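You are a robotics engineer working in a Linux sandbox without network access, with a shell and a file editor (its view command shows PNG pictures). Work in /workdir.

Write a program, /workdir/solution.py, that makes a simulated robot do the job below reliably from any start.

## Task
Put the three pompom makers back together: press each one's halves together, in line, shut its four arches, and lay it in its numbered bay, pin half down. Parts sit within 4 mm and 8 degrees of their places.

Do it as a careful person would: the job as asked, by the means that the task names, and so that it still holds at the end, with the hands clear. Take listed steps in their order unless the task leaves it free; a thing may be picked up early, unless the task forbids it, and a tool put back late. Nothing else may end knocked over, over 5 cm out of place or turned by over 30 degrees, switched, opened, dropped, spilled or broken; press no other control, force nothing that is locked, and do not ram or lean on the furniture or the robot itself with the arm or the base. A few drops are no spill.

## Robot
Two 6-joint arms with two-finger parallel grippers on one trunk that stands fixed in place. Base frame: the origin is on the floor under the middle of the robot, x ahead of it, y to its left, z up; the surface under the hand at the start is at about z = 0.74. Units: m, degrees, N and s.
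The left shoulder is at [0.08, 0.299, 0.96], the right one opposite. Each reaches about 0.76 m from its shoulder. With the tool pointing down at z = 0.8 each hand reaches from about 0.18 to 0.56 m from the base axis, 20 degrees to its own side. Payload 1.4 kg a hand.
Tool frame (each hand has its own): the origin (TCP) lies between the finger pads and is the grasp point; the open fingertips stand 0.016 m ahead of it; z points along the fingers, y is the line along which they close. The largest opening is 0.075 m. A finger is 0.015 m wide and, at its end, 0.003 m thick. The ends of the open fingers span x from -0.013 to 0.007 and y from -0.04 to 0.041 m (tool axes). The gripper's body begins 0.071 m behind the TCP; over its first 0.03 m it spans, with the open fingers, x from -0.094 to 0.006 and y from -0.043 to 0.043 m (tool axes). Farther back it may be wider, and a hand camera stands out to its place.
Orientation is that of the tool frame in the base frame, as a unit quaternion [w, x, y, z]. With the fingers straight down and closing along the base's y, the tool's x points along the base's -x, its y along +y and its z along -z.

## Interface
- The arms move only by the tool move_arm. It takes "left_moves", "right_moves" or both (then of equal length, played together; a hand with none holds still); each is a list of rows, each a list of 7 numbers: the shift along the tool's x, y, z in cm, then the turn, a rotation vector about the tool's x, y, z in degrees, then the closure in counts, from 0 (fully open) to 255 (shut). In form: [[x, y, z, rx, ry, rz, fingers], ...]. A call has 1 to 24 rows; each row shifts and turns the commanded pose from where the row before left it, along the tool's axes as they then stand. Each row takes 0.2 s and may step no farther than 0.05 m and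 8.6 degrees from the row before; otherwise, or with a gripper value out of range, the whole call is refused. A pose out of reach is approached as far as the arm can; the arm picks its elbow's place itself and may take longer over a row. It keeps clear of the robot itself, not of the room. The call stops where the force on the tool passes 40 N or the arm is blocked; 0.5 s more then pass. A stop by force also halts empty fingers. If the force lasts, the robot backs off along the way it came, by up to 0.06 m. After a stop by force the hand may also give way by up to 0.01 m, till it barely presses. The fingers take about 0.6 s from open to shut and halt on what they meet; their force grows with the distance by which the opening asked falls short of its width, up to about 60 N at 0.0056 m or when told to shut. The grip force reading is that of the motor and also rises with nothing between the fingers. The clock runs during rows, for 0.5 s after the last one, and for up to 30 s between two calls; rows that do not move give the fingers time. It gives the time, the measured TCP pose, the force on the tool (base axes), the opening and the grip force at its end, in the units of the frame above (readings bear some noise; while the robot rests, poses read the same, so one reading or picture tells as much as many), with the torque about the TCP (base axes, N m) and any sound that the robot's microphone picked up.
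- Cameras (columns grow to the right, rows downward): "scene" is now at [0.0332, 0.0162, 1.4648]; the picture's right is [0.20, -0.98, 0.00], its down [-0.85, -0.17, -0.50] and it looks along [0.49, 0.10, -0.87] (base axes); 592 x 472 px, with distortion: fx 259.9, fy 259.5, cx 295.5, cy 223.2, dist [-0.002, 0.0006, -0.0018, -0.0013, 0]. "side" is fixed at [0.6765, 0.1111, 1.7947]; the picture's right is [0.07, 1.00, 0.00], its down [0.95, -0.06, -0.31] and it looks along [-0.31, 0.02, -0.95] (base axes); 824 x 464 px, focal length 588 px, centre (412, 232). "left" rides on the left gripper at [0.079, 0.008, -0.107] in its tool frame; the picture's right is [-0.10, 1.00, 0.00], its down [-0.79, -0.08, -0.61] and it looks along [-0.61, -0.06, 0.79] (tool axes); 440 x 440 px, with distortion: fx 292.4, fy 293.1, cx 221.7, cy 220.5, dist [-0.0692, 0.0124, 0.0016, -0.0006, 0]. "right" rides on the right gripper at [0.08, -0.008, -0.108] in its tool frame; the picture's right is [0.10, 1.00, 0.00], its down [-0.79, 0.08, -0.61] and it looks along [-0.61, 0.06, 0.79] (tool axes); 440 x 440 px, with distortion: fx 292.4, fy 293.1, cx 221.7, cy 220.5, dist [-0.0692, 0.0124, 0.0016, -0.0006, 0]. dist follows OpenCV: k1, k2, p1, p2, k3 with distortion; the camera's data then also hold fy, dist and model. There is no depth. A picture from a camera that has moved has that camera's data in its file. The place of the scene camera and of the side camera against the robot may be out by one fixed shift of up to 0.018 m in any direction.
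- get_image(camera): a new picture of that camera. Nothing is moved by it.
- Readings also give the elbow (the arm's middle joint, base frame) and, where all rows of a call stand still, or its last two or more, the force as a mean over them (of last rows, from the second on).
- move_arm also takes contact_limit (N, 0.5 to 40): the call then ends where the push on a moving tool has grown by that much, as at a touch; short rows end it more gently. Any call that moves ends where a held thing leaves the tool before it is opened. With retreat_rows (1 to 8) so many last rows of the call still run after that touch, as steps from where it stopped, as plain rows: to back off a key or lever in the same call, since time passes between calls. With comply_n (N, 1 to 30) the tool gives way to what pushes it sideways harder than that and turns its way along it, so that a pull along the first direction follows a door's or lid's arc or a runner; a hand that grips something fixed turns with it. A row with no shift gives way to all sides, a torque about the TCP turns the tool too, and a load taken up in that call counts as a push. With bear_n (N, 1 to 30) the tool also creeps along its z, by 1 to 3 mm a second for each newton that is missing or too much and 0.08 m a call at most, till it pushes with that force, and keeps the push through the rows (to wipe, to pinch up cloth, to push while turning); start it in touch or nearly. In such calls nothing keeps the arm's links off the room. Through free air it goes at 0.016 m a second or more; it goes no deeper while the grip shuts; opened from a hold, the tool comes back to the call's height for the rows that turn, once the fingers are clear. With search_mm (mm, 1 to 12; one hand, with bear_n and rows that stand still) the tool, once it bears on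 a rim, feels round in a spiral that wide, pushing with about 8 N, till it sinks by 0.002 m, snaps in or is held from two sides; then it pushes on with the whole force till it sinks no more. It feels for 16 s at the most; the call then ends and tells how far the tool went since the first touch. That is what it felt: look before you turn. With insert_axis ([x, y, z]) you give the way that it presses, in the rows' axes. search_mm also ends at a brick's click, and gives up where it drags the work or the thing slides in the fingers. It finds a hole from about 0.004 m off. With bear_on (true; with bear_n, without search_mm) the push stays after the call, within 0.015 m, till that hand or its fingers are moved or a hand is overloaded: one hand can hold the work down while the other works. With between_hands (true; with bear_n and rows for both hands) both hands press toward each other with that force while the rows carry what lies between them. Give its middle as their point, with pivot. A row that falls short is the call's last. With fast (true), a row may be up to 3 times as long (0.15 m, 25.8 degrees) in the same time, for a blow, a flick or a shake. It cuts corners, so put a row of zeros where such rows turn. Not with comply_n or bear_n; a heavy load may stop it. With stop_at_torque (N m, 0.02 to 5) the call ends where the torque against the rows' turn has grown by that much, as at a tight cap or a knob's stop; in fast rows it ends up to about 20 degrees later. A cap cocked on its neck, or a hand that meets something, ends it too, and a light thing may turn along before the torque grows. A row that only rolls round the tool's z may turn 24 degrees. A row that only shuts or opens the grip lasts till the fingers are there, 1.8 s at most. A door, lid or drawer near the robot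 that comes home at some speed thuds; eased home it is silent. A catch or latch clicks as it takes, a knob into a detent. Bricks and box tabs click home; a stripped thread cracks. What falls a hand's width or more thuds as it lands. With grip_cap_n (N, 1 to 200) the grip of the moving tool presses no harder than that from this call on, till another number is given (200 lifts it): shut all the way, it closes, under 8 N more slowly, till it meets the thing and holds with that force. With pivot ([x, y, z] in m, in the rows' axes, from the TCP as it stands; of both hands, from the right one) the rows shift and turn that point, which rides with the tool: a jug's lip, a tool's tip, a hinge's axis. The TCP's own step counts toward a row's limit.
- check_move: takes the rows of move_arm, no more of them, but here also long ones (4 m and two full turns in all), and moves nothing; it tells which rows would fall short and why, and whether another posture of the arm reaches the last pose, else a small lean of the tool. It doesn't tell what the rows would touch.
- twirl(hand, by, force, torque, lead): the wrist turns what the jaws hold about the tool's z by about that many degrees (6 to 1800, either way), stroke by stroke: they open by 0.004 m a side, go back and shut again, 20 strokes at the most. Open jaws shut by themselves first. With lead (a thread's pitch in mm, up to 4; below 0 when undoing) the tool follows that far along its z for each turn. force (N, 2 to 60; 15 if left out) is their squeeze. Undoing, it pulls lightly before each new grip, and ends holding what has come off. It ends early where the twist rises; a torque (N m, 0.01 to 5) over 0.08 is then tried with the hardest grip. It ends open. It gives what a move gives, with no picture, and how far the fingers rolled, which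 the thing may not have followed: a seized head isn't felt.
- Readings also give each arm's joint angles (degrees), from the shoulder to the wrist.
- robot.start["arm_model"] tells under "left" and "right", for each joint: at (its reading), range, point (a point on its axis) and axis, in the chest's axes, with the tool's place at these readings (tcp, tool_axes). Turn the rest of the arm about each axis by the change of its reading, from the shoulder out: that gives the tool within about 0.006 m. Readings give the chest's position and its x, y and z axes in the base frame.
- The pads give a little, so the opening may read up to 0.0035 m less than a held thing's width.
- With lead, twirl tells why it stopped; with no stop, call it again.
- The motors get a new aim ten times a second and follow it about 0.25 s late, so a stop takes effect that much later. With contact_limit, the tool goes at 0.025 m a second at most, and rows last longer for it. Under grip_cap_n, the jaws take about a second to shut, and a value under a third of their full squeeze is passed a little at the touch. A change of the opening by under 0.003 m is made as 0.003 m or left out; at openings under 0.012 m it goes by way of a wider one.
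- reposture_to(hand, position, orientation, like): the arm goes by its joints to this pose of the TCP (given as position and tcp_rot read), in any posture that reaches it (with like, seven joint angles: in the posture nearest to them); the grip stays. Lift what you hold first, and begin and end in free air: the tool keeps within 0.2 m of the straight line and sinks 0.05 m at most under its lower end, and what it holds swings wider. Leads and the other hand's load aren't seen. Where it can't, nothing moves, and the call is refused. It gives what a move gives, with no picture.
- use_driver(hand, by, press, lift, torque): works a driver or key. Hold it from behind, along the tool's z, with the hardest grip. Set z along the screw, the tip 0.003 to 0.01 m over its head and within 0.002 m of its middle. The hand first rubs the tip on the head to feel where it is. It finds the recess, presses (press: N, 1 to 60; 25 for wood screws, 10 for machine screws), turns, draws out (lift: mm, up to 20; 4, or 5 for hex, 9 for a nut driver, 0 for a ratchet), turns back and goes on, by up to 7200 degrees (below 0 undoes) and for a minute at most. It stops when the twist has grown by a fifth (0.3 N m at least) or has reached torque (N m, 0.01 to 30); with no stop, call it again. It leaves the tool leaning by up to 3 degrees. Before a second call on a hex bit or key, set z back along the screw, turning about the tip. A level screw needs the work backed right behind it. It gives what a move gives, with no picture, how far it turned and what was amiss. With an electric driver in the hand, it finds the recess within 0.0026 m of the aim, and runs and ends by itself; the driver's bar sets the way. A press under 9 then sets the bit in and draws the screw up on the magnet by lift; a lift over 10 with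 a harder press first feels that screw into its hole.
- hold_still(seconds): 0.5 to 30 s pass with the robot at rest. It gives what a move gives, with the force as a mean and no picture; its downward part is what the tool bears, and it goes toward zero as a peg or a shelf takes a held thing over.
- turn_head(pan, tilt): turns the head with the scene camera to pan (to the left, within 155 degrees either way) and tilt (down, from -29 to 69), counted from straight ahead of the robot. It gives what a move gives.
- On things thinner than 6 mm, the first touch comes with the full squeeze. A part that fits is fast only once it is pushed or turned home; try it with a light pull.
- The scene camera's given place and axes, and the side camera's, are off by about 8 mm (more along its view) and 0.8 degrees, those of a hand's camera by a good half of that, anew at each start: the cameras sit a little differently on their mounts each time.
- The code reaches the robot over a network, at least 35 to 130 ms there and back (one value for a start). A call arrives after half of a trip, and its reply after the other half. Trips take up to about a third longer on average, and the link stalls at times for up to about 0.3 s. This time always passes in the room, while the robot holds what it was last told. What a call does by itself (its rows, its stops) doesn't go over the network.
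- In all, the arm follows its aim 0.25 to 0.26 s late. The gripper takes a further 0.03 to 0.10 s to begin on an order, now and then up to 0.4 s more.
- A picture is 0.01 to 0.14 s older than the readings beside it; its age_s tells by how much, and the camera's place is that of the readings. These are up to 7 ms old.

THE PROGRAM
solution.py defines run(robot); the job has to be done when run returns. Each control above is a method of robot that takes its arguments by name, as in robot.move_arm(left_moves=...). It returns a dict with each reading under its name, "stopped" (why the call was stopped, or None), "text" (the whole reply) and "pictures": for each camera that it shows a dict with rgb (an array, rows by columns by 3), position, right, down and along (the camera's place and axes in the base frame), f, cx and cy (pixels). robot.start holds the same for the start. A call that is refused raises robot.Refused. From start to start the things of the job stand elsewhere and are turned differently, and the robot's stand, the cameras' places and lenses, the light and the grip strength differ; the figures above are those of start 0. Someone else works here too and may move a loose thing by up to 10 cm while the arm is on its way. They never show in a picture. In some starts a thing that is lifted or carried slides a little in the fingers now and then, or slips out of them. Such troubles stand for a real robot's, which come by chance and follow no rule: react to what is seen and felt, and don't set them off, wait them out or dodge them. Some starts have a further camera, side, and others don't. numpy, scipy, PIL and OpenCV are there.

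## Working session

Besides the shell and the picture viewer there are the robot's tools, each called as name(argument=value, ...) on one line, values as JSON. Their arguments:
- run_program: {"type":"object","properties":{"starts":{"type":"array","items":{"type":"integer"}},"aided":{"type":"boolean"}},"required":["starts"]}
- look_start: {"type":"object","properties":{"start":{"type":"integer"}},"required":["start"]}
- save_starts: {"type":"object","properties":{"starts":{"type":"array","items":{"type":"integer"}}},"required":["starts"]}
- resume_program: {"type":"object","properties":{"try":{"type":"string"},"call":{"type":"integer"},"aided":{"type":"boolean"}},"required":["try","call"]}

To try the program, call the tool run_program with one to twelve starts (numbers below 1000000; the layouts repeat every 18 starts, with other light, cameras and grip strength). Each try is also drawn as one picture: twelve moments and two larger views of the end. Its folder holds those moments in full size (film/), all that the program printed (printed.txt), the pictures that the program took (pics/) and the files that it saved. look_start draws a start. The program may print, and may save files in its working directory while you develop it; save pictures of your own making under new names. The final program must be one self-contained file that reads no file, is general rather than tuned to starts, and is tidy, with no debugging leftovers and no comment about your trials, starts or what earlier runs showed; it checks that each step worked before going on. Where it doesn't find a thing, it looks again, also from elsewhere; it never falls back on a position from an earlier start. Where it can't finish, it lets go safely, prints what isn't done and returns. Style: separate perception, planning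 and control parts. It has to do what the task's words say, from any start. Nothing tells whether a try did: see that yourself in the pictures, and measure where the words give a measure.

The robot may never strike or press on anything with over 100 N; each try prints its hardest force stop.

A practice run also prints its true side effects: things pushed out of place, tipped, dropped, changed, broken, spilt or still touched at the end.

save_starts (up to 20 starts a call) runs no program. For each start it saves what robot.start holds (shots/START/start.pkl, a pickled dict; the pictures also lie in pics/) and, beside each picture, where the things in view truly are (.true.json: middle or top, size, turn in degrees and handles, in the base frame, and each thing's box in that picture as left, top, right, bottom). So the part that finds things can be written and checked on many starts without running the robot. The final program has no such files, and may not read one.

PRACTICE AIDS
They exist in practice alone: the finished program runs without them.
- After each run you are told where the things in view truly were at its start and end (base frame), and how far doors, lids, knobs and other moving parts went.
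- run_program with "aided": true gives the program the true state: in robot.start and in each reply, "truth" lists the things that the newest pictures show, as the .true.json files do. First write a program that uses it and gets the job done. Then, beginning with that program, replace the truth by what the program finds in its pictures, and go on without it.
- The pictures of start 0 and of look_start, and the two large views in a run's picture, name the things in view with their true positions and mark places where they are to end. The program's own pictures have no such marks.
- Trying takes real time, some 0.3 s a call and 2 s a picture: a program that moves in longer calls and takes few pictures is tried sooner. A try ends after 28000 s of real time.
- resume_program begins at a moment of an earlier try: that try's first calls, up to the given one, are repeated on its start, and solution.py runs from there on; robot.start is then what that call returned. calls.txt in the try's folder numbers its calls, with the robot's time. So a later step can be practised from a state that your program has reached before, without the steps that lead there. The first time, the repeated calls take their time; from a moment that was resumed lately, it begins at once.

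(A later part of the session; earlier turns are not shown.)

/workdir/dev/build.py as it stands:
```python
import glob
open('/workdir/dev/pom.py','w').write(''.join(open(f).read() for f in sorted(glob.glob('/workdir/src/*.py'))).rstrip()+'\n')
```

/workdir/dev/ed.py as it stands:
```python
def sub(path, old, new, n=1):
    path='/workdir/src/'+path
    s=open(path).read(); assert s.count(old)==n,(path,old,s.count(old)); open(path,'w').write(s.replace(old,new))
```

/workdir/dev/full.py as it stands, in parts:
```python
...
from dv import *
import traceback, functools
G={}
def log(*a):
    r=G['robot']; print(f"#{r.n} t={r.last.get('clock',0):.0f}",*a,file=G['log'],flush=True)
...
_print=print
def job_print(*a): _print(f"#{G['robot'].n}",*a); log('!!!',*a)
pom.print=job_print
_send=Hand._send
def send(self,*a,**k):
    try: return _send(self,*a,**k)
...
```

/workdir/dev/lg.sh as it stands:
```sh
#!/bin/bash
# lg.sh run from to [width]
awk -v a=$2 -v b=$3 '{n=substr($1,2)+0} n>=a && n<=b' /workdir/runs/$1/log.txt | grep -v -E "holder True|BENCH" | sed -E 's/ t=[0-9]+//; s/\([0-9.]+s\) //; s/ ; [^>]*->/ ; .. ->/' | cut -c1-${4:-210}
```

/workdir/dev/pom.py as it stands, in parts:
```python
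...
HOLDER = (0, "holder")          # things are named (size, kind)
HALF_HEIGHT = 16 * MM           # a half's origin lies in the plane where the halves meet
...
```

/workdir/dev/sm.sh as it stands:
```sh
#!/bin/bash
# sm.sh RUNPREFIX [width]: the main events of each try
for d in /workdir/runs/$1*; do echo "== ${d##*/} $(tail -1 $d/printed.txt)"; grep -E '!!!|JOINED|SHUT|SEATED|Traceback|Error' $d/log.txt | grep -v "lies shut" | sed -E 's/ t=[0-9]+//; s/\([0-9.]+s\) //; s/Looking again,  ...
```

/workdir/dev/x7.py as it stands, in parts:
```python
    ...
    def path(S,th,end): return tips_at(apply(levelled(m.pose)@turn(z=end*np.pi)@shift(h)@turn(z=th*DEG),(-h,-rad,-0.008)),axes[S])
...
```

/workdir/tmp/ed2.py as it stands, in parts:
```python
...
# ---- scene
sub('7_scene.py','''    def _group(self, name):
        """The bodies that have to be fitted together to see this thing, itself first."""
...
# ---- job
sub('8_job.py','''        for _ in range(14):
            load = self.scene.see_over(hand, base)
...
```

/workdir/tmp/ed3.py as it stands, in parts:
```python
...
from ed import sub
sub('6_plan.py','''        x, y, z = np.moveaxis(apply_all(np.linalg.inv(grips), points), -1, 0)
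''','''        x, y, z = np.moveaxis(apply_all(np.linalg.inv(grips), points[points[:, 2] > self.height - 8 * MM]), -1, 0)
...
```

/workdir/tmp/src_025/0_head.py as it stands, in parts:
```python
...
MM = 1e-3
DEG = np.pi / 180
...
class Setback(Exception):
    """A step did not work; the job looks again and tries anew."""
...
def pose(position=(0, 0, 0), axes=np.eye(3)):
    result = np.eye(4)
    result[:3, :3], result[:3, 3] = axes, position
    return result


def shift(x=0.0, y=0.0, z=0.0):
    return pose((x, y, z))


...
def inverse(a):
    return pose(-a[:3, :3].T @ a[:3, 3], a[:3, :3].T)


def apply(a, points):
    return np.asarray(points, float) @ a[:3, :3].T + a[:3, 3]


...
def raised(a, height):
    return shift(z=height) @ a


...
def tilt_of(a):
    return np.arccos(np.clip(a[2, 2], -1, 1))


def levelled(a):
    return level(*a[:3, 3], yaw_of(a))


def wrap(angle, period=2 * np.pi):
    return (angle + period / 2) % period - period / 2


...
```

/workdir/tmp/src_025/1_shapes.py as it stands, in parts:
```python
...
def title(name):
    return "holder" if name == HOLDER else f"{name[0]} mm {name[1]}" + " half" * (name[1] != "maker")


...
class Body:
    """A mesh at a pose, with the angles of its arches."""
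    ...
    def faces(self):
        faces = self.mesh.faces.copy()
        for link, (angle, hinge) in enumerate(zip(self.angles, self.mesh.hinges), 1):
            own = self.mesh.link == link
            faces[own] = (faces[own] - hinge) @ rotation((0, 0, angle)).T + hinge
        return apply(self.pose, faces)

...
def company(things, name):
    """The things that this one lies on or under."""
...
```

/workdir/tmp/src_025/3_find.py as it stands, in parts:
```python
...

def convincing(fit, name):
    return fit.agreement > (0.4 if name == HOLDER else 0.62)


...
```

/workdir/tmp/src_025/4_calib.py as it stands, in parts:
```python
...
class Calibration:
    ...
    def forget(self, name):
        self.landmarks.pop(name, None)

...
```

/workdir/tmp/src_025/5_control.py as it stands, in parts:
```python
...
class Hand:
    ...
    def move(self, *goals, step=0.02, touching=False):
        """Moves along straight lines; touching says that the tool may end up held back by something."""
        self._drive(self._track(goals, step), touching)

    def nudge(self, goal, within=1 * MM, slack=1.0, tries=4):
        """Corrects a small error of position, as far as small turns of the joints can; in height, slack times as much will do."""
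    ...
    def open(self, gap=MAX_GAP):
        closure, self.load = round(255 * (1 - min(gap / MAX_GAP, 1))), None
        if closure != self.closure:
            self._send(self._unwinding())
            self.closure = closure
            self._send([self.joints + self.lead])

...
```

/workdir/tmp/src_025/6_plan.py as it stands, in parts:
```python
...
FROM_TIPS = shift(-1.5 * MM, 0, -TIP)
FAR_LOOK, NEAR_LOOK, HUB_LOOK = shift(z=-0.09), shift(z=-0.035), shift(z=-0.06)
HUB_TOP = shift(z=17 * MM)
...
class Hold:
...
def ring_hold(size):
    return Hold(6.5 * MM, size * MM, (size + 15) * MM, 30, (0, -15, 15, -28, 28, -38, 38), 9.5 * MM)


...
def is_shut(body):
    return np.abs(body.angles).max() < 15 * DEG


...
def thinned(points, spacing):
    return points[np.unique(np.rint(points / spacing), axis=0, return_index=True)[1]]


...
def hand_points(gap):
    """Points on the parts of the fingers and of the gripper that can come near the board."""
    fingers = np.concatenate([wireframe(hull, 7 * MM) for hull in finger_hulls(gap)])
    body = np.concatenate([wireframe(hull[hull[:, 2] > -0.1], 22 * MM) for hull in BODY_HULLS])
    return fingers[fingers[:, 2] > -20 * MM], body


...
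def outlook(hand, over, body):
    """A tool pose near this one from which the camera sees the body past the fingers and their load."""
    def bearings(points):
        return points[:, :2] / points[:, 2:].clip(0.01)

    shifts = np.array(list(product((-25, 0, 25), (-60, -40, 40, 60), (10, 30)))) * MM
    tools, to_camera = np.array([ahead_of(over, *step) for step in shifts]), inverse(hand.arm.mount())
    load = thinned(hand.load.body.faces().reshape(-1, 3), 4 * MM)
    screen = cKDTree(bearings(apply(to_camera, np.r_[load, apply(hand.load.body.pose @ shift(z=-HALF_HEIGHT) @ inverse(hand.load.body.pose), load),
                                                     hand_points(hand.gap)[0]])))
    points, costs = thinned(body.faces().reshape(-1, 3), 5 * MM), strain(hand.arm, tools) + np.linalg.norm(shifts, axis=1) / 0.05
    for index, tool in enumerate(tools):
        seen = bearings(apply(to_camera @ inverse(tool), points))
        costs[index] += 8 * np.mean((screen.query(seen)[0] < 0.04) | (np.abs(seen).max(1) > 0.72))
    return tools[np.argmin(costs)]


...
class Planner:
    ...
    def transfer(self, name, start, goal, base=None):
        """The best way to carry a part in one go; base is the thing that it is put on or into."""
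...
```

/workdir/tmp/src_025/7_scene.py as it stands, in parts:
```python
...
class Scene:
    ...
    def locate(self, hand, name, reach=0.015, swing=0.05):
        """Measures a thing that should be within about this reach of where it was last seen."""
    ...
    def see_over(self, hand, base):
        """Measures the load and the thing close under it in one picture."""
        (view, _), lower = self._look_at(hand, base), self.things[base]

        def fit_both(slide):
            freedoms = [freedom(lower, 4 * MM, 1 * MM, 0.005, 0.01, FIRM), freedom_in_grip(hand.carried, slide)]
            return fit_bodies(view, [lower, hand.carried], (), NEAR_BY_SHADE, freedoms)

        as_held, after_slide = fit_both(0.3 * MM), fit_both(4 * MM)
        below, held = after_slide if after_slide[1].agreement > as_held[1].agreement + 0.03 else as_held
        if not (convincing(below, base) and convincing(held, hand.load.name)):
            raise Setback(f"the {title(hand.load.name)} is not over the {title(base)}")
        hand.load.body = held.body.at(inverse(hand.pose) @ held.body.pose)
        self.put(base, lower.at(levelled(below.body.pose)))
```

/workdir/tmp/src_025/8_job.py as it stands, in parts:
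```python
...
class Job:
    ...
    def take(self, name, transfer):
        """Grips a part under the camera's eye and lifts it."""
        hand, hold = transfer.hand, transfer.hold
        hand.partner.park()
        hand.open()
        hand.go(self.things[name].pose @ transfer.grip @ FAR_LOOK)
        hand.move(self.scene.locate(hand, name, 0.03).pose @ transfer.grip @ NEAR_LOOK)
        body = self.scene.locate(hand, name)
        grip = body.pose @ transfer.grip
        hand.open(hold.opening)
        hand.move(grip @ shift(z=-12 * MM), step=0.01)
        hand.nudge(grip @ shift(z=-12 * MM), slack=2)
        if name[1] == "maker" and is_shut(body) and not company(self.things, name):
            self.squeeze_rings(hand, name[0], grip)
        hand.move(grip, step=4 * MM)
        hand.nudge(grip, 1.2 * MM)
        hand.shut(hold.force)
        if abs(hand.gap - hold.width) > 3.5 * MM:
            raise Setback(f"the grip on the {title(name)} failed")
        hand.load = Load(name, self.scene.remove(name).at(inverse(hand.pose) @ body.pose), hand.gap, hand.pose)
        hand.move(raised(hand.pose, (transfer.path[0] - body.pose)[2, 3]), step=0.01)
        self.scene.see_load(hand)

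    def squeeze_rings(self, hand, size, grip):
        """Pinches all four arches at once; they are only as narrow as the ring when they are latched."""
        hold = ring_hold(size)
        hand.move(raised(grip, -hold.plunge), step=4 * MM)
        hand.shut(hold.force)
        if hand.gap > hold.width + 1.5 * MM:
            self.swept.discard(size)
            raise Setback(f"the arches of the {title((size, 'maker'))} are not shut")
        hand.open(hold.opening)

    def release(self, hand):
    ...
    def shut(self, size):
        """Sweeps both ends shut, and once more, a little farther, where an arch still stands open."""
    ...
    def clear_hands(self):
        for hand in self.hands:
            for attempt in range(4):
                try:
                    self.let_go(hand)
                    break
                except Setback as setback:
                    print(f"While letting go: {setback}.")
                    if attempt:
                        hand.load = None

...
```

```bash
cd /workdir; cat > tmp/fix1.py <<'EOF'
import sys; sys.path.insert(0,'/workdir/dev')
from ed import sub
sub('8_job.py','''        hand.move(self.scene.locate(hand, name, 0.03).pose @ transfer.grip @ NEAR_LOOK)
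        body = self.scene.locate(hand, name)
        grip = body.pose @ transfer.grip
        hand.open(hold.opening)
        hand.move(grip @ shift(z=-12 * MM), step=0.01)
        hand.nudge(grip @ shift(z=-12 * MM), slack=2)
        if name[1] == "maker" and is_shut(body) and not company(self.things, name):
            self.squeeze_rings(hand, name[0], grip)
        hand.move(grip, step=4 * MM)
''','''        body = self.scene.locate(hand, name, 0.03)
        if name[1] == "maker" and is_shut(body) and not company(self.things, name):
            self.squeeze_rings(name, transfer)
        place = self.approach(name, transfer)
        grip = place @ transfer.grip
        hand.move(grip, step=4 * MM)
''')
sub('8_job.py','''inverse(hand.pose) @ body.pose), hand.gap, hand.pose)
        hand.move(raised(hand.pose, (transfer.path[0] - body.pose)[2, 3]), step=0.01)
''','''inverse(hand.pose) @ place), hand.gap, hand.pose)
        hand.move(raised(hand.pose, (transfer.path[0] - place)[2, 3]), step=0.01)
''')
sub('8_job.py','''    def squeeze_rings(self, hand, size, grip):
        """Pinches all four arches at once; they are only as narrow as the ring when they are latched."""
        hold = ring_hold(size)
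        hand.move(raised(grip, -hold.plunge), step=4 * MM)
        hand.shut(hold.force)
        if hand.gap > hold.width + 1.5 * MM:
            self.swept.discard(size)
            raise Setback(f"the arches of the {title((size, 'maker'))} are not shut")
        hand.open(hold.opening)
''','''    def approach(self, name, transfer):
        """Measures a part from close by, brings the fingers just short of their grip, and gives the part's place."""
        hand = transfer.hand
        hand.move(settled(self.things[name].pose) @ transfer.grip @ NEAR_LOOK, step=0.015)
        hand.open()
        place = settled(self.scene.locate(hand, name).pose)
        hand.open(transfer.hold.opening)
        hand.move(place @ transfer.grip @ JUST_SHORT, step=0.01)
        hand.nudge(place @ transfer.grip @ JUST_SHORT, slack=2)
        return place

    def squeeze_rings(self, name, transfer):
        """Pinches all four arches at once; they are only as narrow as the ring when they are latched."""
        hand, hold = transfer.hand, ring_hold(name[0])
        grip = self.approach(name, transfer) @ transfer.grip
        hand.move(grip, raised(grip, -hold.plunge), step=4 * MM)
        hand.shut(hold.force)
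        self.scene.calibration.forget(name)
        if hand.gap > hold.width + 1.5 * MM:
            self.swept.discard(name[0])
            raise Setback(f"the arches of the {title(name)} are not shut")
        self.things[name] = Body(self.things[name].mesh, self.things[name].pose, np.zeros(4))
        hand.open(hold.opening)
        hand.move(grip, step=5 * MM)
''')
sub('6_plan.py','FAR_LOOK, NEAR_LOOK, HUB_LOOK = shift(z=-0.09), shift(z=-0.035), shift(z=-0.06)','FAR_LOOK, HUB_LOOK, NEAR_LOOK, JUST_SHORT = (shift(z=-back * MM) for back in (90, 60, 35, 12))')
sub('0_head.py','''def wrap(angle''','''def settled(a):
    """The pose without a tilt that is too slight to be real."""
    return levelled(a) if tilt_of(a) < 5 * DEG else a


def wrap(angle''')
sub('3_find.py','''def convincing(fit, name):
    return fit.agreement > (0.4 if name == HOLDER else 0.62)''','''def convincing(fit, name, tracked=False):
    """Whether a fit can be trusted; less will do for a thing that was only just measured."""
    return fit.agreement > (0.4 if name == HOLDER else 0.52 if tracked else 0.62)''')
sub('7_scene.py','if not (convincing(below, base) and convincing(held, hand.load.name)):','if not (convincing(below, base, True) and convincing(held, hand.load.name, True)):')
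EOF
python tmp/fix1.py; python dev/build.py; cat src/4_calib.py | head -190; sed -n 275,312p src/6_plan.py
```

```text
# =============================================================================================
# Calibration: where the hands and their cameras truly are
# =============================================================================================

MOVING_JOINTS = [0, 1, 3, 4, 5, 6]
EASY_POSTURE = np.array([0, 20, 90, 60, 90, 0]) * DEG


class ArmModel:
    """Kinematics of one arm, as read and as corrected by the errors estimated so far."""

    OFFSETS, GAINS, BASE, CAMERA = slice(0, 6), slice(6, 12), slice(12, 18), slice(18, 24)
    SPREAD = np.r_[np.array([1.5, 2, 2, 4, 2.5, 2.5]) * DEG, [0.002, 0.008, 0.008, 0.01, 0.005, 0.003],
                   [0.015] * 3, [0.5 * DEG] * 3, [0.005] * 3, [0.5 * DEG] * 3]

    def __init__(self, start, side):
        model = start["arm_model"][side]
        chest = pose(start["chest position"], np.array(start["chest axes"]).T)
        self.rest = np.array(model["at"])[MOVING_JOINTS] * DEG
        self.limits = np.array(model["range"])[MOVING_JOINTS] * DEG
        self.points = apply(chest, np.array(model["point"])[MOVING_JOINTS])
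        self.axes = np.array(model["axis"])[MOVING_JOINTS] @ chest[:3, :3].T
        self.axes /= np.linalg.norm(self.axes, axis=1)[:, None]
        self.tool_at_rest = chest @ pose(model["tcp"], Rotation.from_matrix(np.array(model["tool_axes"]).T).as_matrix())
        self.twists = np.zeros((6, 4, 4))
        self.twists[:, :3, :3], self.twists[:, :3, 3] = np.cross(np.eye(3), self.axes[:, None]), np.cross(self.points, self.axes)
        self.errors = np.zeros(len(self.SPREAD))
        self.given_mount = inverse(self.tool(self.rest, False)) @ camera_pose(start["pictures"][side])

    def forward(self, joints, true=True):
        """Pose of the tool and its rates of change with the joints, for one posture or many."""
        errors = self.errors * true
        swings = (joints - self.rest + errors[self.OFFSETS] + errors[self.GAINS] * (joints - EASY_POSTURE))[..., None, None]
        steps = np.eye(4) + np.sin(swings) * self.twists + (1 - np.cos(swings)) * (self.twists @ self.twists)
        links = [displaced(pose(self.points[0]), errors[self.BASE]) @ pose(-self.points[0])]
        for joint in range(6):
            links.append(links[-1] @ steps[..., joint, :, :])
        tool, links = links[-1] @ self.tool_at_rest, np.stack(links[1:], -3)
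        axes = (links[..., :3, :3] @ self.axes[..., None])[..., 0]
        levers = tool[..., None, :3, 3] - (links[..., :3, :3] @ self.points[..., None])[..., 0] - links[..., :3, 3]
        return tool, np.concatenate([np.cross(axes, levers), axes], -1).swapaxes(-1, -2)

    def tool(self, joints, true=True):
        return self.forward(joints, true)[0]

    def solve(self, goals, seeds, within=2e-5, rounds=25):
        """Joints for many tool poses, and which of them are reached."""
        joints, pending = np.array(seeds, float), np.arange(len(goals))
        for _ in range(rounds):
            if not len(pending):
                break
            tools, rates = self.forward(joints[pending])
            errors = difference(tools, goals[pending])
            far = np.abs(errors).max(1) > within
            pending, rates, errors = pending[far], rates[far], errors[far, :, None]
            steps = np.linalg.solve(rates.swapaxes(1, 2) @ rates + 1e-5 * np.eye(6), rates.swapaxes(1, 2) @ errors)[..., 0]
            steps *= np.minimum(1, 0.5 / np.abs(steps).max(1, keepdims=True))
            joints[pending] = np.clip(joints[pending] + steps, *self.limits.T)
        return joints, ~np.isin(np.arange(len(goals)), pending)

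    def posture(self, goals):
        """A first guess of the joints for these tool poses."""
        outward = goals[:, :2, 3] - 0.2 * goals[:, :2, 2] - self.points[0, :2]
        bearing = np.arctan2(outward[:, 1], outward[:, 0])
        seeds = np.tile(EASY_POSTURE, (len(goals), 1))
        seeds[:, 0] = bearing * self.axes[0, 2]
        seeds[:, 5] = wrap(bearing - heading_of(goals)) * (self.axes[5] @ self.tool_at_rest[:3, 2])
        return seeds

    def reach(self, goal, seed=None):
        """Joints for one tool pose."""
        joints, reached = self.solve(goal[None], self.posture(goal[None]) if seed is None else [seed])
        if not reached[0]:
            raise Setback("a place is out of reach")
        return joints[0]

    def ease(self, joints):
        """How far the joints are from their limits and the elbow from stretched."""
        spare = np.minimum(joints - self.limits[:, 0], self.limits[:, 1] - joints).min(-1)
        return np.minimum(spare, (joints[..., 2] - 25 * DEG) / 2)

    def mount(self):
        return displaced(self.given_mount, self.errors[self.CAMERA])

    def camera(self, joints):
        return self.tool(joints) @ self.mount()

    def sensitivity(self, joints, point):
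        """How a point fixed to the camera shifts and turns with each error."""
        def about(centre):
            return np.block([[np.eye(3), np.cross(np.eye(3), point - centre).T], [np.zeros((3, 3)), np.eye(3)]])

        tool, rates = self.forward(joints)
        rates = about(tool[:3, 3]) @ rates
        return np.c_[rates, rates * (joints - EASY_POSTURE), about(self.points[0]),
                     about(apply(tool, self.mount()[:3, 3])) @ np.kron(np.eye(2), tool[:3, :3])]


@dataclass(eq=False)
class Landmark:
    """The level pose of a thing for as long as it lies still."""
    pose: np.ndarray


@dataclass
class Record:
    """A sighting of a landmark; whitening scales its misfit by its noise, the three parts that tell of the level first."""
    arm: ArmModel
    joints: np.ndarray
    in_camera: np.ndarray
    landmark: Landmark
    whitening: np.ndarray


class Calibration:
    """Fits both arms' errors to the latest sightings of things that lie level on the board; stray sightings count little."""

    PLAY = np.r_[1.2 * MM, 1.2 * MM, 0.8 * MM, [0.45 * DEG] * 3]
    LEVEL_FIRST, FREE = [2, 3, 4, 0, 1, 5], [0, 1, 5]
    MEMORY = 80

    def __init__(self, arms):
        self.arms, self.landmarks, self.records, self.tips = list(arms), {}, [], {}

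    def forget(self, name):
        self.landmarks.pop(name, None)

    def see_fingers(self, arm, tip_in_camera):
        """Takes in where the camera sees the point between the fingertips."""
        self.tips[arm] = tip_in_camera

    def see_lying(self, arm, joints, name, in_camera, fit, height):
        """Takes in a sighting of a thing that should lie level with its origin at this height."""
        seen = arm.camera(joints) @ in_camera
        place, known = level(*seen[:2, 3], height, yaw_of(seen)), self.landmarks.get(name)
        if not known or distance(known.pose, place) > 0.08 or abs(wrap(yaw_of(known.pose) - yaw_of(place))) > 20 * DEG:
            self.landmarks[name] = Landmark(place)
        ray = np.r_[(seen - arm.camera(joints))[:3, 3], 0, 0, 0]
        noise = 4 * fit.covariance[:6, :6] + np.diag(self.PLAY ** 2) + np.outer(ray, ray) * 0.005 ** 2
        noise *= np.interp(fit.agreement, (0.6, 0.85), (3, 1)) ** 2
        order = np.eye(6)[self.LEVEL_FIRST]
        whitening = np.linalg.solve(np.linalg.cholesky(order @ noise @ order.T), order)
        self.records = self.records[1 - self.MEMORY:] + [Record(arm, joints, in_camera, self.landmarks[name], whitening)]

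    def _slot(self, arm):
        return self.arms.index(arm) * len(arm.SPREAD) + np.arange(len(arm.SPREAD))

    def _firm_equations(self, count):
        """Misfits and their rates of change for what is never in doubt: errors are small, and the fingertips are on the tool."""
        spread = np.tile(ArmModel.SPREAD, len(self.arms))
        misfits, rates = [np.concatenate([arm.errors for arm in self.arms]) / spread], [np.eye(len(spread), count) / spread[:, None]]
        for arm, tip in self.tips.items():
            mount, rate = arm.mount(), np.zeros((3, count))
            rate[:, self._slot(arm)[arm.CAMERA]] = np.c_[np.eye(3), np.cross(np.eye(3), mount[:3, :3] @ tip).T]
            misfits.append((apply(mount, tip) - (0, 0, TIP)) / (0.4 * MM))
            rates.append(rate / (0.4 * MM))
        return np.concatenate(misfits), np.concatenate(rates)

    def _sighting_equations(self, slots, count):
        misfits, rates = np.zeros((len(self.records), 6)), np.zeros((len(self.records), 6, count))
        for record, misfit, rate in zip(self.records, misfits, rates):
            seen = record.arm.camera(record.joints) @ record.in_camera
            misfit[:] = record.whitening @ difference(record.landmark.pose, seen)
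            rate[:, self._slot(record.arm)] = record.whitening @ record.arm.sensitivity(record.joints, seen[:3, 3])
            rate[:, slots[record.landmark]] = -record.whitening[:, self.FREE]
        return misfits, rates

    def solve(self):
        """Least squares, reweighted first mildly and then sharply against sightings that disagree; the latest count most."""
        landmarks, first = dict.fromkeys(record.landmark for record in self.records), len(self.arms) * len(ArmModel.SPREAD)
        slots = {landmark: first + 3 * index + np.arange(3) for index, landmark in enumerate(landmarks)}
        count, freshness = first + 3 * len(slots), 0.5 + 0.5 * 0.8 ** np.arange(len(self.records))[::-1, None]
        weights = np.ones((len(self.records), 6))
        for sharpness in (0.5, 1):
            firm, firm_rates = self._firm_equations(count)
            misfits, rates = self._sighting_equations(slots, count)
            for _ in range(10):
                roots = np.sqrt(weights * freshness)
                rows = np.r_[firm_rates, (rates * roots[..., None]).reshape(-1, count)]
                change = -np.linalg.solve(rows.T @ rows, rows.T @ np.r_[firm, (misfits * roots).ravel()])
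                left = np.cumsum((misfits + rates @ change) ** 2, 1)[:, [2, 2, 2, 5, 5, 5]]
                weights = (1 + left / 9) ** -sharpness
            for arm in self.arms:
                arm.errors = arm.errors + change[self._slot(arm)]
            for landmark, slot in slots.items():
                landmark.pose = displaced(landmark.pose, change[slot] @ np.eye(6)[self.FREE])
            leans = np.array([tool_down(75 * DEG, pitch, -35 * DEG * hand.sign) @ FROM_TIPS for pitch in pitches])
            low = [sweep_point(size, hand.side, angle) for angle in np.linspace(SWEEP_START, SWEEP_END, 5)]
            stations = np.array([*(point @ leans for point in low), raised(low[0], 0.04) @ leans, HUB_TOP @ leans @ HUB_LOOK])
            tools = places[:, None, None] @ stations
            cost = strain(hand.arm, tools).max(1) + self.ground.crowding(tools[:, :5], 0.0, without).max(1) + (pitches / (25 * DEG)) ** 2
            total, chosen[hand.side] = total + cost.min(1), leans[cost.argmin(1)]
        return total, chosen

    def _joining_cost(self, size, place):
        """Cost of bringing the socket half onto a pin half here, directly or with a change of grip."""
        socket = size, "socket"
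        grips, costs = hold_for(socket, None).grips(self.things[socket], 3.0)
        regripped = DETOUR + min((strain(hand.arm, place @ grips) + costs).min() for hand in self.hands)
        return min(regripped, self.transfer(socket, self.things[socket].pose, place, (size, "pin")).cost)

    def bench(self, size):
        """The best place to join and shut the maker of this size."""
        joined = (size, "maker") in self.things
        lower = (size, "maker" if joined else "pin")
        places = self._places(HALF_HEIGHT, np.array([-40, -55, -70, -85]) * DEG, 0.04, (0.0125, 0.025))
        places = np.r_[[levelled(self.things[lower].facing(BENCH_YAW).pose)], places[np.abs(places[:, 1, 3]) < BENCH_SPAN]]
        rooms = self.ground.rooms(apply_all(places, sweep_zone(size)))
        del rooms[lower]
        if not joined:
            rooms[size, "socket"] = self.ground.rooms(apply_all(places, footprint(self.things[lower])))[size, "socket"]
        fixed = [HOLDER, *company(self.things, HOLDER)]
        cost = self._edge_cost(places) + self.whim(len(places)) + DETOUR * (np.arange(len(places)) > 0)
        cost += 4 * (places[:, 1, 3] / BENCH_SPAN) ** 4 + 0.3 * ((yaw_of(places) - BENCH_YAW) / (20 * DEG)) ** 2
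        for name, room in rooms.items():
            cost = cost + np.where(room > 8 * MM, ramp(room, 20 * MM, 8 * MM) ** 2, np.inf if name in fixed else DETOUR)
        blockers = [tuple(name for name, room in rooms.items() if room[index] <= 8 * MM) for index in range(len(places))]
        benches = []
        for group in sorted(set(blockers), key=len):
            limit = min((bench.cost for bench in benches), default=np.inf) + DETOUR
            own = np.flatnonzero([others == group for others in blockers] & (cost < limit))
            if len(own):
                total = cost[own] + self._leans(size, places[own], [lower, (size, "socket"), *group])[0]
                benches += [Bench(total[index], places[own[index]], group) for index in np.argsort(total)[:40]]
```

```bash
cd /workdir; cat > tmp/fix2.py <<'EOF'
import sys; sys.path.insert(0,'/workdir/dev')
from ed import sub
sub('8_job.py','''                except Setback as setback:
                    print(f"While letting go: {setback}.")''','''                except Exception as trouble:
                    print(f"While letting go: {trouble}.")''')
sub('8_job.py','''            except Setback as setback:
                print(f"Looking again, because {setback}.")''','''            except Exception as trouble:        # whatever went wrong, the hands let go and the job starts from a fresh look
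                print(f"Looking again, because {trouble}.")''')
sub('6_plan.py','''    load = thinned(hand.load.body.faces().reshape(-1, 3), 4 * MM)
    screen = cKDTree(bearings(apply(to_camera, np.r_[load, apply(hand.load.body.pose @ shift(z=-HALF_HEIGHT) @ inverse(hand.load.body.pose), load),
                                                     hand_points(hand.gap)[0]])))
''','''    load = thinned(hand.load.body.faces().reshape(-1, 3), 4 * MM)
    hanging = load - HALF_HEIGHT * hand.load.body.pose[:3, 2]
    screen = cKDTree(bearings(apply(to_camera, np.r_[load, hanging, hand_points(hand.gap)[0]])))
''')
EOF
python tmp/fix2.py; python - <<'EOF'
p='/workdir/dev/full.py'; s=open(p).read()
s=s.replace('''def job_print(*a): _print(f"#{G['robot'].n}",*a); log('!!!',*a)''','''def job_print(*a):
    _print(f"#{G['robot'].n}",*a); log('!!!',*a)
    e=sys.exc_info()[1]
    if e is not None and not isinstance(e,Setback): log('Traceback',traceback.format_exc())''').replace('import traceback, functools','import traceback, functools, sys')
open(p,'w').write(s)
EOF
python dev/build.py; export OMP_NUM_THREADS=1; timeout 500 python dev/dry.py 0 3 2>&1 | tail -8 | cut -c1-200; cat solution.py
```

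```text
0 6s | 38@(0.37,0.05,-70)3.2 [48 sR0:0.0] pL0:0.2 sR0:0.0 mL10:0.3e49 | 48@(0.36,0.07,-70)1.8 pL0:0.2 sR0:0.1 mL20:0.9 | 58@(0.35,0.10,-70)2.1 pL0:0.2 sR0:0.1 mR28:1.4
1 9s | 38@(0.36,-0.00,-55)1.7 pL0:0.2 sR0:0.0 mL28:1.1 | 48@(0.36,-0.03,-70)1.9 pL0:0.2 sR0:0.2 mR20:0.8 | 58@(0.34,-0.00,-70)2.1 pL0:0.2 sR0:0.2 mR20:0.7
2 9s | 38@(0.32,-0.00,-70)3.5 [48 sR0:0.2] pL0:0.2 sR0:0.1 mL20:0.5 | 48@(0.34,0.04,-85)3.3 pL0:0.2 sR0:0.2 mR20:0.8 | 58@(0.35,0.12,-85)3.2 pL0:0.2 sR0:0.3 mR20:0.8
import sys; sys.path.insert(0,'/workdir/dev')
from full import run
```

run_program(starts=[109,114,115,117,118,121,124,125,126,129,137,140], aided=true)

```text
start 109: the simulator could not run this start; take another

start 114: the program ran to its end; ended at 1061 s after 542 calls; force stops 0; side effects: none; picture: runs/026_start114/film.png
truly, at the start (base frame, m): pin half middle [0.388, 0.07, 0.762], turned -18.0 degrees; pin half middle [0.361, 0.354, 0.762], turned -88.0 degrees; pin half middle [0.502, 0.24, 0.762], turned 97.0 degrees; socket half middle [0.348, -0.473, 0.757], turned -79.0 degrees; socket half middle [0.475, -0.245, 0.757], turned -14.0 degrees; socket half middle [0.505, -0.338, 0.757], turned -7.0 degrees; white second lower arch middle [0.336, 0.087, 0.76], turned to 168.0 degrees (shut 0.0, open 180.0); teal first lower arch middle [0.365, 0.289, 0.76], turned to 170.0 degrees (shut 0.0, open 180.0); white first lower arch middle [0.441, 0.055, 0.76], turned to 172.0 degrees (shut 0.0, open 180.0); white second upper arch middle [0.336, -0.419, 0.754], turned to 171.0 degrees (shut 0.0, open 180.0); white first upper arch middle [0.358, -0.527, 0.754], turned to 166.0 degrees (shut 0.0, open 180.0); blue second lower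 arch middle [0.514, 0.165, 0.761], turned to 170.0 degrees (shut 0.0, open 180.0); blue first lower arch middle [0.491, 0.315, 0.761], turned to 168.0 degrees (shut 0.0, open 180.0); work board middle [0.436, -0.08, 0.744], turned -90.0 degrees; blue second upper arch middle [0.429, -0.332, 0.754], turned to 169.0 degrees (shut 0.0, open 180.0); teal second lower arch middle [0.357, 0.419, 0.76], turned to 169.0 degrees (shut 0.0, open 180.0)
truly, at the end (base frame, m): pin half middle [0.54, -0.009, 0.77], turned 0.0 degrees; pin half middle [0.541, -0.07, 0.77], turned -1.0 degrees; pin half middle [0.541, -0.146, 0.77], turned 179.0 degrees; socket half middle [0.54, -0.009, 0.782], turned 0.0 degrees; socket half middle [0.541, -0.07, 0.782], turned 0.0 degrees; socket half middle [0.541, -0.146, 0.782], turned 0.0 degrees
truly, parts that move: white second lower arch turns from 0 (shut) to 180 (open) degrees: 168 at the start, -0 to 168 on the way, 0 at the end; teal first lower arch turns from 0 (shut) to 180 (open) degrees: 170 at the start, 0 to 170 on the way, 0 at the end; white first lower arch turns from 0 (shut) to 180 (open) degrees: 172 at the start, -0 to 172 on the way, 0 at the end; white second upper arch turns from 0 (shut) to 180 (open) degrees: 171 at the start, -0 to 178 on the way, 0 at the end; white first upper arch turns from 0 (shut) to 180 (open) degrees: 166 at the start, -0 to 166 on the way, 0 at the end; blue second lower arch turns from 0 (shut) to 180 (open) degrees: 170 at the start, -0 to 170 on the way, 0 at the end; blue first lower arch turns from 0 (shut) to 180 (open) degrees: 168 at the start, -0 to 168 on the way, 0 at the end; blue second upper arch turns from 0 (shut) to 180 (open) degrees: 169 at the start, -0 to 174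 on the way, 0 at the end
#219 Looking again, because the 48 mm socket half is not where it was.
#542 The 38 mm maker lies shut in its bay.
#542 The 48 mm maker lies shut in its bay.
#542 The 58 mm maker lies shut in its bay.
cpu 347 s, 542 calls, 2917 s real, clock 1061

start 115: the simulator could not run this start; take another

start 117: the simulator could not run this start; take another

start 118: the simulator could not run this start; take another

start 121: the program ran to its end; ended at 1206 s after 577 calls; force stops 0; side effects: none; picture: runs/026_start121/film.png
truly, at the start (base frame, m): pin half middle [0.395, 0.044, 0.762], turned 74.0 degrees; pin half middle [0.462, 0.344, 0.762], turned -24.0 degrees; pin half middle [0.535, 0.219, 0.762], turned -171.0 degrees; socket half middle [0.402, -0.489, 0.757], turned -144.0 degrees; socket half middle [0.438, -0.133, 0.757], turned -73.0 degrees; socket half middle [0.516, -0.415, 0.757], turned -57.0 degrees; teal second upper arch middle [0.417, -0.071, 0.754], turned to 170.0 degrees (shut 0.0, open 180.0); white second lower arch middle [0.379, -0.009, 0.76], turned to 168.0 degrees (shut 0.0, open 180.0); white first lower arch middle [0.409, 0.097, 0.76], turned to 172.0 degrees (shut 0.0, open 180.0); teal first upper arch middle [0.458, -0.195, 0.754], turned to 168.0 degrees (shut 0.0, open 180.0); blue first lower arch middle [0.46, 0.206, 0.761], turned to 168.0 degrees (shut 0.0, open 180.0); work board middle [0.486, -0.08, 0.744], turned -90.0 degrees; blue second upper arch middle [0.472, -0.353, 0.754], turned to 169.0 degrees (shut 0.0, open 180.0); teal second lower arch middle [0.401, 0.369, 0.76], turned to 169.0 degrees (shut 0.0, open 180.0); maker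 holder middle [0.58, -0.083, 0.759], turned -90.0 degrees; teal first lower arch middle [0.523, 0.32, 0.76], turned to 170.0 degrees (shut 0.0, open 180.0)
truly, at the end (base frame, m): pin half middle [0.592, -0.009, 0.77], turned 180.0 degrees; pin half middle [0.59, -0.072, 0.77], turned -1.0 degrees; pin half middle [0.589, -0.145, 0.77], turned 179.0 degrees; socket half middle [0.592, -0.009, 0.782], turned 0.0 degrees; socket half middle [0.59, -0.072, 0.782], turned -2.0 degrees; socket half middle [0.589, -0.145, 0.782], turned -1.0 degrees
truly, parts that move: teal second upper arch turns from 0 (shut) to 180 (open) degrees: 170 at the start, -0 to 172.8 on the way, 0 at the end; white second lower arch turns from 0 (shut) to 180 (open) degrees: 168 at the start, -0 to 168 on the way, 0 at the end; white first lower arch turns from 0 (shut) to 180 (open) degrees: 172 at the start, -0 to 172 on the way, 0 at the end; teal first upper arch turns from 0 (shut) to 180 (open) degrees: 168 at the start, -0 to 168 on the way, 0 at the end; blue first lower arch turns from 0 (shut) to 180 (open) degrees: 168 at the start, -0 to 168 on the way, 0 at the end; blue second upper arch turns from 0 (shut) to 180 (open) degrees: 169 at the start, -0 to 173.7 on the way, 0 at the end; teal second lower arch turns from 0 (shut) to 180 (open) degrees: 169 at the start, -0 to 169 on the way, 0 at the end; teal first lower arch turns from 0 (shut) to 180 (open) degrees: 170 at the start, -0 to 170 on the way, 0 at the end
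#577 The 38 mm maker lies shut in its bay.
#577 The 48 mm maker lies shut in its bay.
#577 The 58 mm maker lies shut in its bay.
cpu 323 s, 577 calls, 3001 s real, clock 1206

start 124: the program ran to its end; ended at 1003 s after 489 calls; force stops 0; side effects: none; picture: runs/026_start124/film.png
truly, at the start (base frame, m): pin half middle [0.357, 0.108, 0.762], turned -23.0 degrees; pin half middle [0.381, 0.517, 0.761], turned -148.0 degrees; pin half middle [0.393, 0.231, 0.762], turned -174.0 degrees; socket half middle [0.484, -0.33, 0.757], turned -163.0 degrees; socket half middle [0.338, -0.089, 0.757], turned -121.0 degrees; socket half middle [0.483, -0.232, 0.757], turned 17.0 degrees; white second lower arch middle [0.306, 0.129, 0.76], turned to 168.0 degrees (shut 0.0, open 180.0); blue first lower arch middle [0.318, 0.221, 0.761], turned to 168.0 degrees (shut 0.0, open 180.0); white first upper arch middle [0.431, -0.345, 0.754], turned to 166.0 degrees (shut 0.0, open 180.0); white first lower arch middle [0.408, 0.088, 0.76], turned to 172.0 degrees (shut 0.0, open 180.0); blue second upper arch middle [0.411, -0.256, 0.754], turned to 169.0 degrees (shut 0.0, open 180.0); blue second lower arch middle [0.468, 0.242, 0.761], turned to 170.0 degrees (shut 0.0, open 180.0); work board middle [0.436, 0.07, 0.744], turned -90.0 degrees; teal second upper arch middle [0.37, -0.032, 0.754], turned to 170.0 degrees (shut 0.0, open 180.0); white second upper arch middle [0.536, -0.313, 0.754], turned to 171.0 degrees (shut 0.0, open 180.0); teal first upper arch middle [0.305, -0.145, 0.754], turned to 168.0 degrees (shut 0.0, open 180.0)
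truly, at the end (base frame, m): pin half middle [0.54, 0.141, 0.77], turned 0.0 degrees; pin half middle [0.538, 0.077, 0.77], turned 0.0 degrees; pin half middle [0.538, 0.004, 0.77], turned 179.0 degrees; socket half middle [0.54, 0.141, 0.782], turned 0.0 degrees; socket half middle [0.538, 0.077, 0.782], turned 0.0 degrees; socket half middle [0.538, 0.004, 0.782], turned 0.0 degrees; pompom kit box middle [0.344, -0.709, 0.758], turned 3.0 degrees
truly, parts that move: white second lower arch turns from 0 (shut) to 180 (open) degrees: 168 at the start, -0 to 168 on the way, 0 at the end; blue first lower arch turns from 0 (shut) to 180 (open) degrees: 168 at the start, -0 to 168 on the way, 0 at the end; white first upper arch turns from 0 (shut) to 180 (open) degrees: 166 at the start, -0 to 166 on the way, 0 at the end; white first lower arch turns from 0 (shut) to 180 (open) degrees: 172 at the start, -0 to 172 on the way, 0 at the end; blue second upper arch turns from 0 (shut) to 180 (open) degrees: 169 at the start, -0 to 176.4 on the way, 0 at the end; blue second lower arch turns from 0 (shut) to 180 (open) degrees: 170 at the start, -0 to 170 on the way, 0 at the end; teal second upper arch turns from 0 (shut) to 180 (open) degrees: 170 at the start, -0 to 173.4 on the way, 0 at the end; white second upper arch turns from 0 (shut) to 180 (open) degrees: 171 at the start, -0 to 179 on the way, 0 at the end
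#489 The 38 mm maker lies shut in its bay.
#489 The 48 mm maker lies shut in its bay.
#489 The 58 mm maker lies shut in its bay.
cpu 309 s, 489 calls, 2844 s real, clock 1003

start 125: the simulator could not run this start; take another

start 126: the program ran to its end; ended at 1317 s after 652 calls; force stops 0; side effects: none; picture: runs/026_start126/film.png
truly, at the start (base frame, m): pin half middle [0.386, 0.203, 0.762], turned 8.0 degrees; pin half middle [0.441, 0.498, 0.762], turned -133.0 degrees; pin half middle [0.45, 0.344, 0.762], turned -1.0 degrees; socket half middle [0.346, -0.232, 0.757], turned 98.0 degrees; socket half middle [0.332, 0.008, 0.757], turned -83.0 degrees; socket half middle [0.477, -0.17, 0.757], turned -42.0 degrees; white second lower arch middle [0.331, 0.196, 0.76], turned to 168.0 degrees (shut 0.0, open 180.0); blue second lower arch middle [0.374, 0.343, 0.761], turned to 170.0 degrees (shut 0.0, open 180.0); white second upper arch middle [0.355, -0.286, 0.754], turned to 171.0 degrees (shut 0.0, open 180.0); white first lower arch middle [0.44, 0.212, 0.76], turned to 172.0 degrees (shut 0.0, open 180.0); teal second upper arch middle [0.322, 0.073, 0.754], turned to 170.0 degrees (shut 0.0, open 180.0); white first upper arch middle [0.339, -0.177, 0.754], turned to 166.0 degrees (shut 0.0, open 180.0); teal first lower arch middle [0.397, 0.449, 0.76], turned to 170.0 degrees (shut 0.0, open 180.0); work board middle [0.436, 0.07, 0.744], turned -90.0 degrees; blue first lower arch middle [0.526, 0.344, 0.761], turned to 168.0 degrees (shut 0.0, open 180.0); maker holder middle [0.53, 0.067, 0.759], turned -90.0 degrees
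truly, at the end (base frame, m): pin half middle [0.539, 0.142, 0.77], turned 0.0 degrees; pin half middle [0.537, 0.077, 0.77], turned 0.0 degrees; pin half middle [0.54, 0.003, 0.77], turned 1.0 degrees; socket half middle [0.539, 0.142, 0.782], turned -180.0 degrees; socket half middle [0.537, 0.077, 0.782], turned 0.0 degrees; socket half middle [0.54, 0.003, 0.782], turned 0.0 degrees; pompom kit box middle [0.344, -0.709, 0.758], turned 3.0 degrees
truly, parts that move: white second lower arch turns from 0 (shut) to 180 (open) degrees: 168 at the start, -0 to 168 on the way, 0 at the end; blue second lower arch turns from 0 (shut) to 180 (open) degrees: 170 at the start, -0 to 170 on the way, 0 at the end; white second upper arch turns from 0 (shut) to 180 (open) degrees: 171 at the start, -0 to 171 on the way, 0 at the end; white first lower arch turns from 0 (shut) to 180 (open) degrees: 172 at the start, -0 to 172.1 on the way, 0 at the end; teal second upper arch turns from 0 (shut) to 180 (open) degrees: 170 at the start, 0 to 174.3 on the way, 0 at the end; white first upper arch turns from 0 (shut) to 180 (open) degrees: 166 at the start, 0 to 176.3 on the way, 0 at the end; teal first lower arch turns from 0 (shut) to 180 (open) degrees: 170 at the start, -0 to 170 on the way, 0 at the end; blue first lower arch turns from 0 (shut) to 180 (open) degrees: 168 at the start, -0 to 168 on the way, 0 at the end
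#152 Looking again, because the 38 mm maker is not where it was.
#652 The 38 mm maker lies shut in its bay.
#652 The 48 mm maker lies shut in its bay.
#652 The 58 mm maker lies shut in its bay.
cpu 372 s, 652 calls, 3169 s real, clock 1317

start 129: the simulator could not run this start; take another

start 137: the simulator could not run this start; take another

start 140: the simulator could not run this start; take another
```

```bash
cd /workdir; ls runs | grep 026; for d in runs/026*; do echo $d $(ls $d | wc -l) $(tail -1 $d/log.txt 2>/dev/null | cut -c1-100); done; dev/sm.sh 026; free -m; df -h /workdir | tail -1; du -sh runs
```

```text
026_start109
026_start114
026_start115
026_start117
026_start118
026_start121
026_start124
026_start125
026_start126
026_start129
026_start137
026_start140
runs/026_start109 63 #143 t=281 shut l gap 38.4
runs/026_start114 245 #542 t=1061 !!! The 58 mm maker lies shut in its bay.
runs/026_start115 79 #157 t=321 holder True (1.1s) 0.91[0.9 1.8 0.1 | 0.1 -0.2 0.7] ; 0.91[-1.1 5.7 0.2 | 0.2 -0.1 5.3]
runs/026_start117 82 #172 t=408 shut l gap 7.8
runs/026_start118 86 #174 t=342 load l m48 (1050.4s) 0.81[-1.3 -1.4 -0.4 | 0.8 0.2 -1.0] gap 48.2 err [ 0.19 -6.53 0.9
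runs/026_start121 248 #577 t=1206 !!! The 58 mm maker lies shut in its bay.
runs/026_start124 222 #489 t=1003 !!! The 58 mm maker lies shut in its bay.
runs/026_start125 63 #141 t=267 SHUT 38 (93.4s) [0.0, 6.8, 0.0, 2.9]
runs/026_start126 283 #652 t=1317 !!! The 58 mm maker lies shut in its bay.
runs/026_start129 63 #130 t=268 locate l H (3.2s) 0.90[9.5 5.8 -1.2 | -0.0 -0.3 0.9] 0.82[0.4 0.1 -0.1 | 0.1 -0.3 1.0] -
runs/026_start137 65 #143 t=270 shut r gap 38.4
runs/026_start140 76 #154 t=288 shut r gap 26.7
== 026_start109 
== 026_start114 cpu 347 s, 542 calls, 2917 s real, clock 1061
#177 SEATED 38 bay [1. 0. 1.] 0 tt0 [0, 0, 0, 0] [ 0. -0.33 1. 0. ]
#219 JOINED 48 FAILED [ 58. -210. -16. 57.]
#219 !!! the 48 mm socket half is not where it was.
#342 SEATED 48 bay [2. 2.67 1. ] -1 tt0 [0, 0, 0, 0] [0. 0. 1. 1.]
#523 SEATED 58 bay [2. 1. 1.] -1 tt0 [0, 0, 0, 0] [0. 0. 1. 1.]
== 026_start115 #146 Looking again, because the arches of the 48 mm maker are not shut.
#24 !!! the 38 mm pin half is not where it was.
#146 SEATED 48 FAILED [-176.7 -28.9 -5.9 | 0 0.4 -82.9] bay [-174.67 -29. -7. ] 89 tt0 [0, 3.3, 0, 0] [0. 0. 1. 0.]
#146 !!! the arches of the 48 mm maker are not shut.
== 026_start117 
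#147 SEATED 48 bay [2. 1.33 1. ] -1 tt0 [0, 0, 0, 0] [0. 0. 1. 1.]
== 026_start118 #50 Looking again, because the 38 mm socket half is not where it was.
#50 JOINED 38 FAILED [ 30. -304.67 -16. 71. ]
#50 !!! the 38 mm socket half is not where it was.
== 026_start121 cpu 323 s, 577 calls, 3001 s real, clock 1206
#228 SEATED 38 bay [3. 0.33 1. ] 0 tt0 [0, 0, 0, 0] [ 0. -0. 1. 0.]
#395 SEATED 48 bay [0.8 1.51 1. ] 0 tt0 [0, 0, 0, 0] [ 0. 0. 1. -1.]
#559 SEATED 58 bay [1.08 2.17 1. ] 0 tt0 [0, 0, 0, 0] [0. 0. 1. 0.]
== 026_start124 cpu 309 s, 489 calls, 2844 s real, clock 1003
#179 SEATED 38 bay [ 1. -0. 1.] 0 tt0 [0, 0, 0, 0] [0. 0. 1. 0.]
#329 SEATED 58 bay [-1. 1.33 1. ] -1 tt0 [0, 0, 0, 0] [0. 0. 1. 1.]
#471 SEATED 48 bay [-1. -0. 1.] 0 tt0 [0, 0, 0, 0] [0. 0. 1. 0.]
== 026_start125 
== 026_start126 cpu 372 s, 652 calls, 3169 s real, clock 1317
#152 SHUT 38 FAILED [11.9, 0, 3.4, 11.9]
#152 !!! the 38 mm maker is not where it was.
#279 SEATED 38 bay [0. 1. 1.] 0 tt0 [0, 0, 0, 0] [0. 0. 1. 0.]
#481 SEATED 48 bay [-2. -0. 1.] 0 tt0 [0, 0, 0, 0] [0. 0. 1. 0.]
#634 SEATED 58 bay [1. 0.33 1. ] 1 tt0 [0, 0, 0, 0] [ 0. -0.33 1. -1. ]
== 026_start129 
== 026_start137 
== 026_start140 #115 Looking again, because the 38 mm socket half does not go home on the 38 mm pin half.
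#115 JOINED 38 FAILED [-0.33 0.67 13. 4. ]
#115 !!! the 38 mm socket half does not go home on the 38 mm pin half.
               total        used        free      shared  buff/cache   available
Mem:            3984         325        3716          13         134        3659
Swap:              0           0           0
/dev/vda        252G  5.8G   76G   8% /
4.2G	runs
```

```bash
cd /workdir; dev/lg.sh 026_start140 60 116 200; echo; dev/lg.sh 026_start115 100 146 200
```

```text
#63  over [[0.79, 0.61], [0.85, 0.71]] rel [2.4 -0.9 15.7 | -0.4 -0.4 0.8] true [ 2.   -0.67 16.    0.  ]
#68  over [[0.8, 0.72], [0.79, 0.71]] rel [1.6 -0.1 16.0 | 0.5 0.6 1.1] true [-0.33  2.33 14.    0.  ]
#73  over [[0.78, 0.71], [0.77, 0.71]] rel [1.6 -0.3 17.1 | 1.0 0.8 1.0] true [-1.    4.67 13.    0.  ]
#78  over [[0.78, 0.7], [0.78, 0.7]] rel [1.5 -0.4 15.5 | 1.1 1.1 0.9] true [-1.33  5.   11.    0.  ]
#83  over [[0.79, 0.68], [0.8, 0.68]] rel [0.3 -1.3 13.5 | 1.0 1.3 1.5] true [-3.    4.33  9.    0.  ]
#88  over [[0.81, 0.7], [0.81, 0.69]] rel [-0.4 -1.9 12.6 | 1.0 1.8 2.0] true [-4.67  4.67  7.    0.  ]
#93  over [[0.77, 0.7], [0.77, 0.71]] rel [1.7 -0.8 16.4 | 1.8 1.8 0.6] true [-3.    8.67  9.    0.  ]
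#98  over [[0.77, 0.7], [0.76, 0.7]] rel [2.7 -0.6 16.7 | 1.9 1.8 -0.2] true [-2.67 10.    6.    0.  ]
#103  over [[0.78, 0.66], [0.75, 0.76]] rel [-0.6 -1.1 12.6 | 2.4 2.3 -1.3] true [-5.67 11.    0.    0.  ]
#106  over [[0.7, 0.71], [0.68, 0.72]] rel [-4.6 10.5 9.7 | -0.8 -0.3 1.1] true [-4.67 11.67  5.    2.  ]
#111  over [[0.76, 0.74], [0.84, 0.68]] rel [-1.4 5.1 10.4 | -4.6 -2.6 2.5] true [-1.33  5.67 10.    3.  ]
#115  lowered FAILED (447.5,-7.5,26.6 yaw 111.6 tilt 6.8) (447.9,-7.1,14.2 yaw 109.2 tilt 0.0) [1.2, 0.4, -0.4] ''
#115 JOINED 38 FAILED [-0.33  0.67 13.    4.  ]
#115 !!! Looking again, because the 38 mm socket half does not go home on the 38 mm pin half.

#101  locate r m48 0.83[-0.8 0.0 0.7 | 0.8 0.4 0.0] -> (362.9,-106.8,16.8 yaw 95.6 tilt 0.8) [170. 168. 168. 170.] lm1 chi 1.4/0.0 err [ 4.22 -2.15  0.8 ] -0 tt0
#101 JOINED 48 [0. 0. 1. 0.]
#102  shut r gap 0.2
#105  locate r m48 0.82[-0.1 1.2 0.1 | -0.4 0.1 -0.4] -> (363.9,-106.1,16.5 yaw -84.8 tilt 0.3) [169. 170. 170. 168.] lm1 chi 0.6/0.0 err [ 5.24 -1.42  0.48] -1 tt0
#106  shut l gap 0.0
#109  locate l m48 0.80[-1.5 -1.7 0.1 | -0.2 -0.6 0.1] -> (363.2,-107.3,16.3 yaw -84.6 tilt 0.3) [169. 170. 170. 168.] lm2 chi 0.4/0.4 err [ 4.57 -2.64  0.26] -1 tt0
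#114  bear r 10 [-2.3, -0.3, 9.2] (363.9,-118.9,43.6 yaw 170.0 tilt 34.2) ''
#127  bear l 10 [-0.7, -1.8, 9.7] (369.5,-98.3,43.8 yaw 170.5 tilt 34.5) ''
#136  locate r m48 0.87[2.9 -0.6 -0.5 | 0.2 -0.1 0.1] -> (366.5,-107.1,16.0 yaw -84.7 tilt 0.2) [ 5. -1. -0.  3.] lm1 chi 0.3/0.0 err [ 4.86 -2.15 -0.05] -1 tt0
#136 SHUT 48 [0.0, 5.1, 2.7, 0.0]
#136 ROUTE m48 right cost 5.5 pitch 10 head 142 True (366.5,-107.1,16.0 yaw -84.7 tilt 0.2) -> (541.7,-79.0,22.8 yaw -1.2 tilt 0.0)
#140  locate r m48 0.87[-2.8 -0.4 1.3 | 0.6 -1.0 0.6] -> (364.1,-108.0,16.9 yaw -84.0 tilt 1.2) [ 5. -1. -0.  3.] lm2 chi 1.8/1.0 err [ 2.43 -3.01  0.87] -0 tt0
#142  locate r m48 0.83[0.9 -0.1 0.4 | -0.4 1.3 -0.1] -> (365.0,-107.9,16.9 yaw -84.1 tilt 0.4) [ 5. -1. -0.  3.] lm3 chi 0.9/0.2 err [ 3.33 -2.87  0.88] -0 tt0
#146  shut r gap 50.2
#146 SEATED 48 FAILED [-176.7 -28.9 -5.9 | -0.0 0.4 -82.9] bay [-174.67  -29.     -7.  ] 89 tt0 [-0.0, 3.3, -0.0, -0.0] [0. 0. 1. 0.]
#146 !!! Looking again, because the arches of the 48 mm maker are not shut.
```

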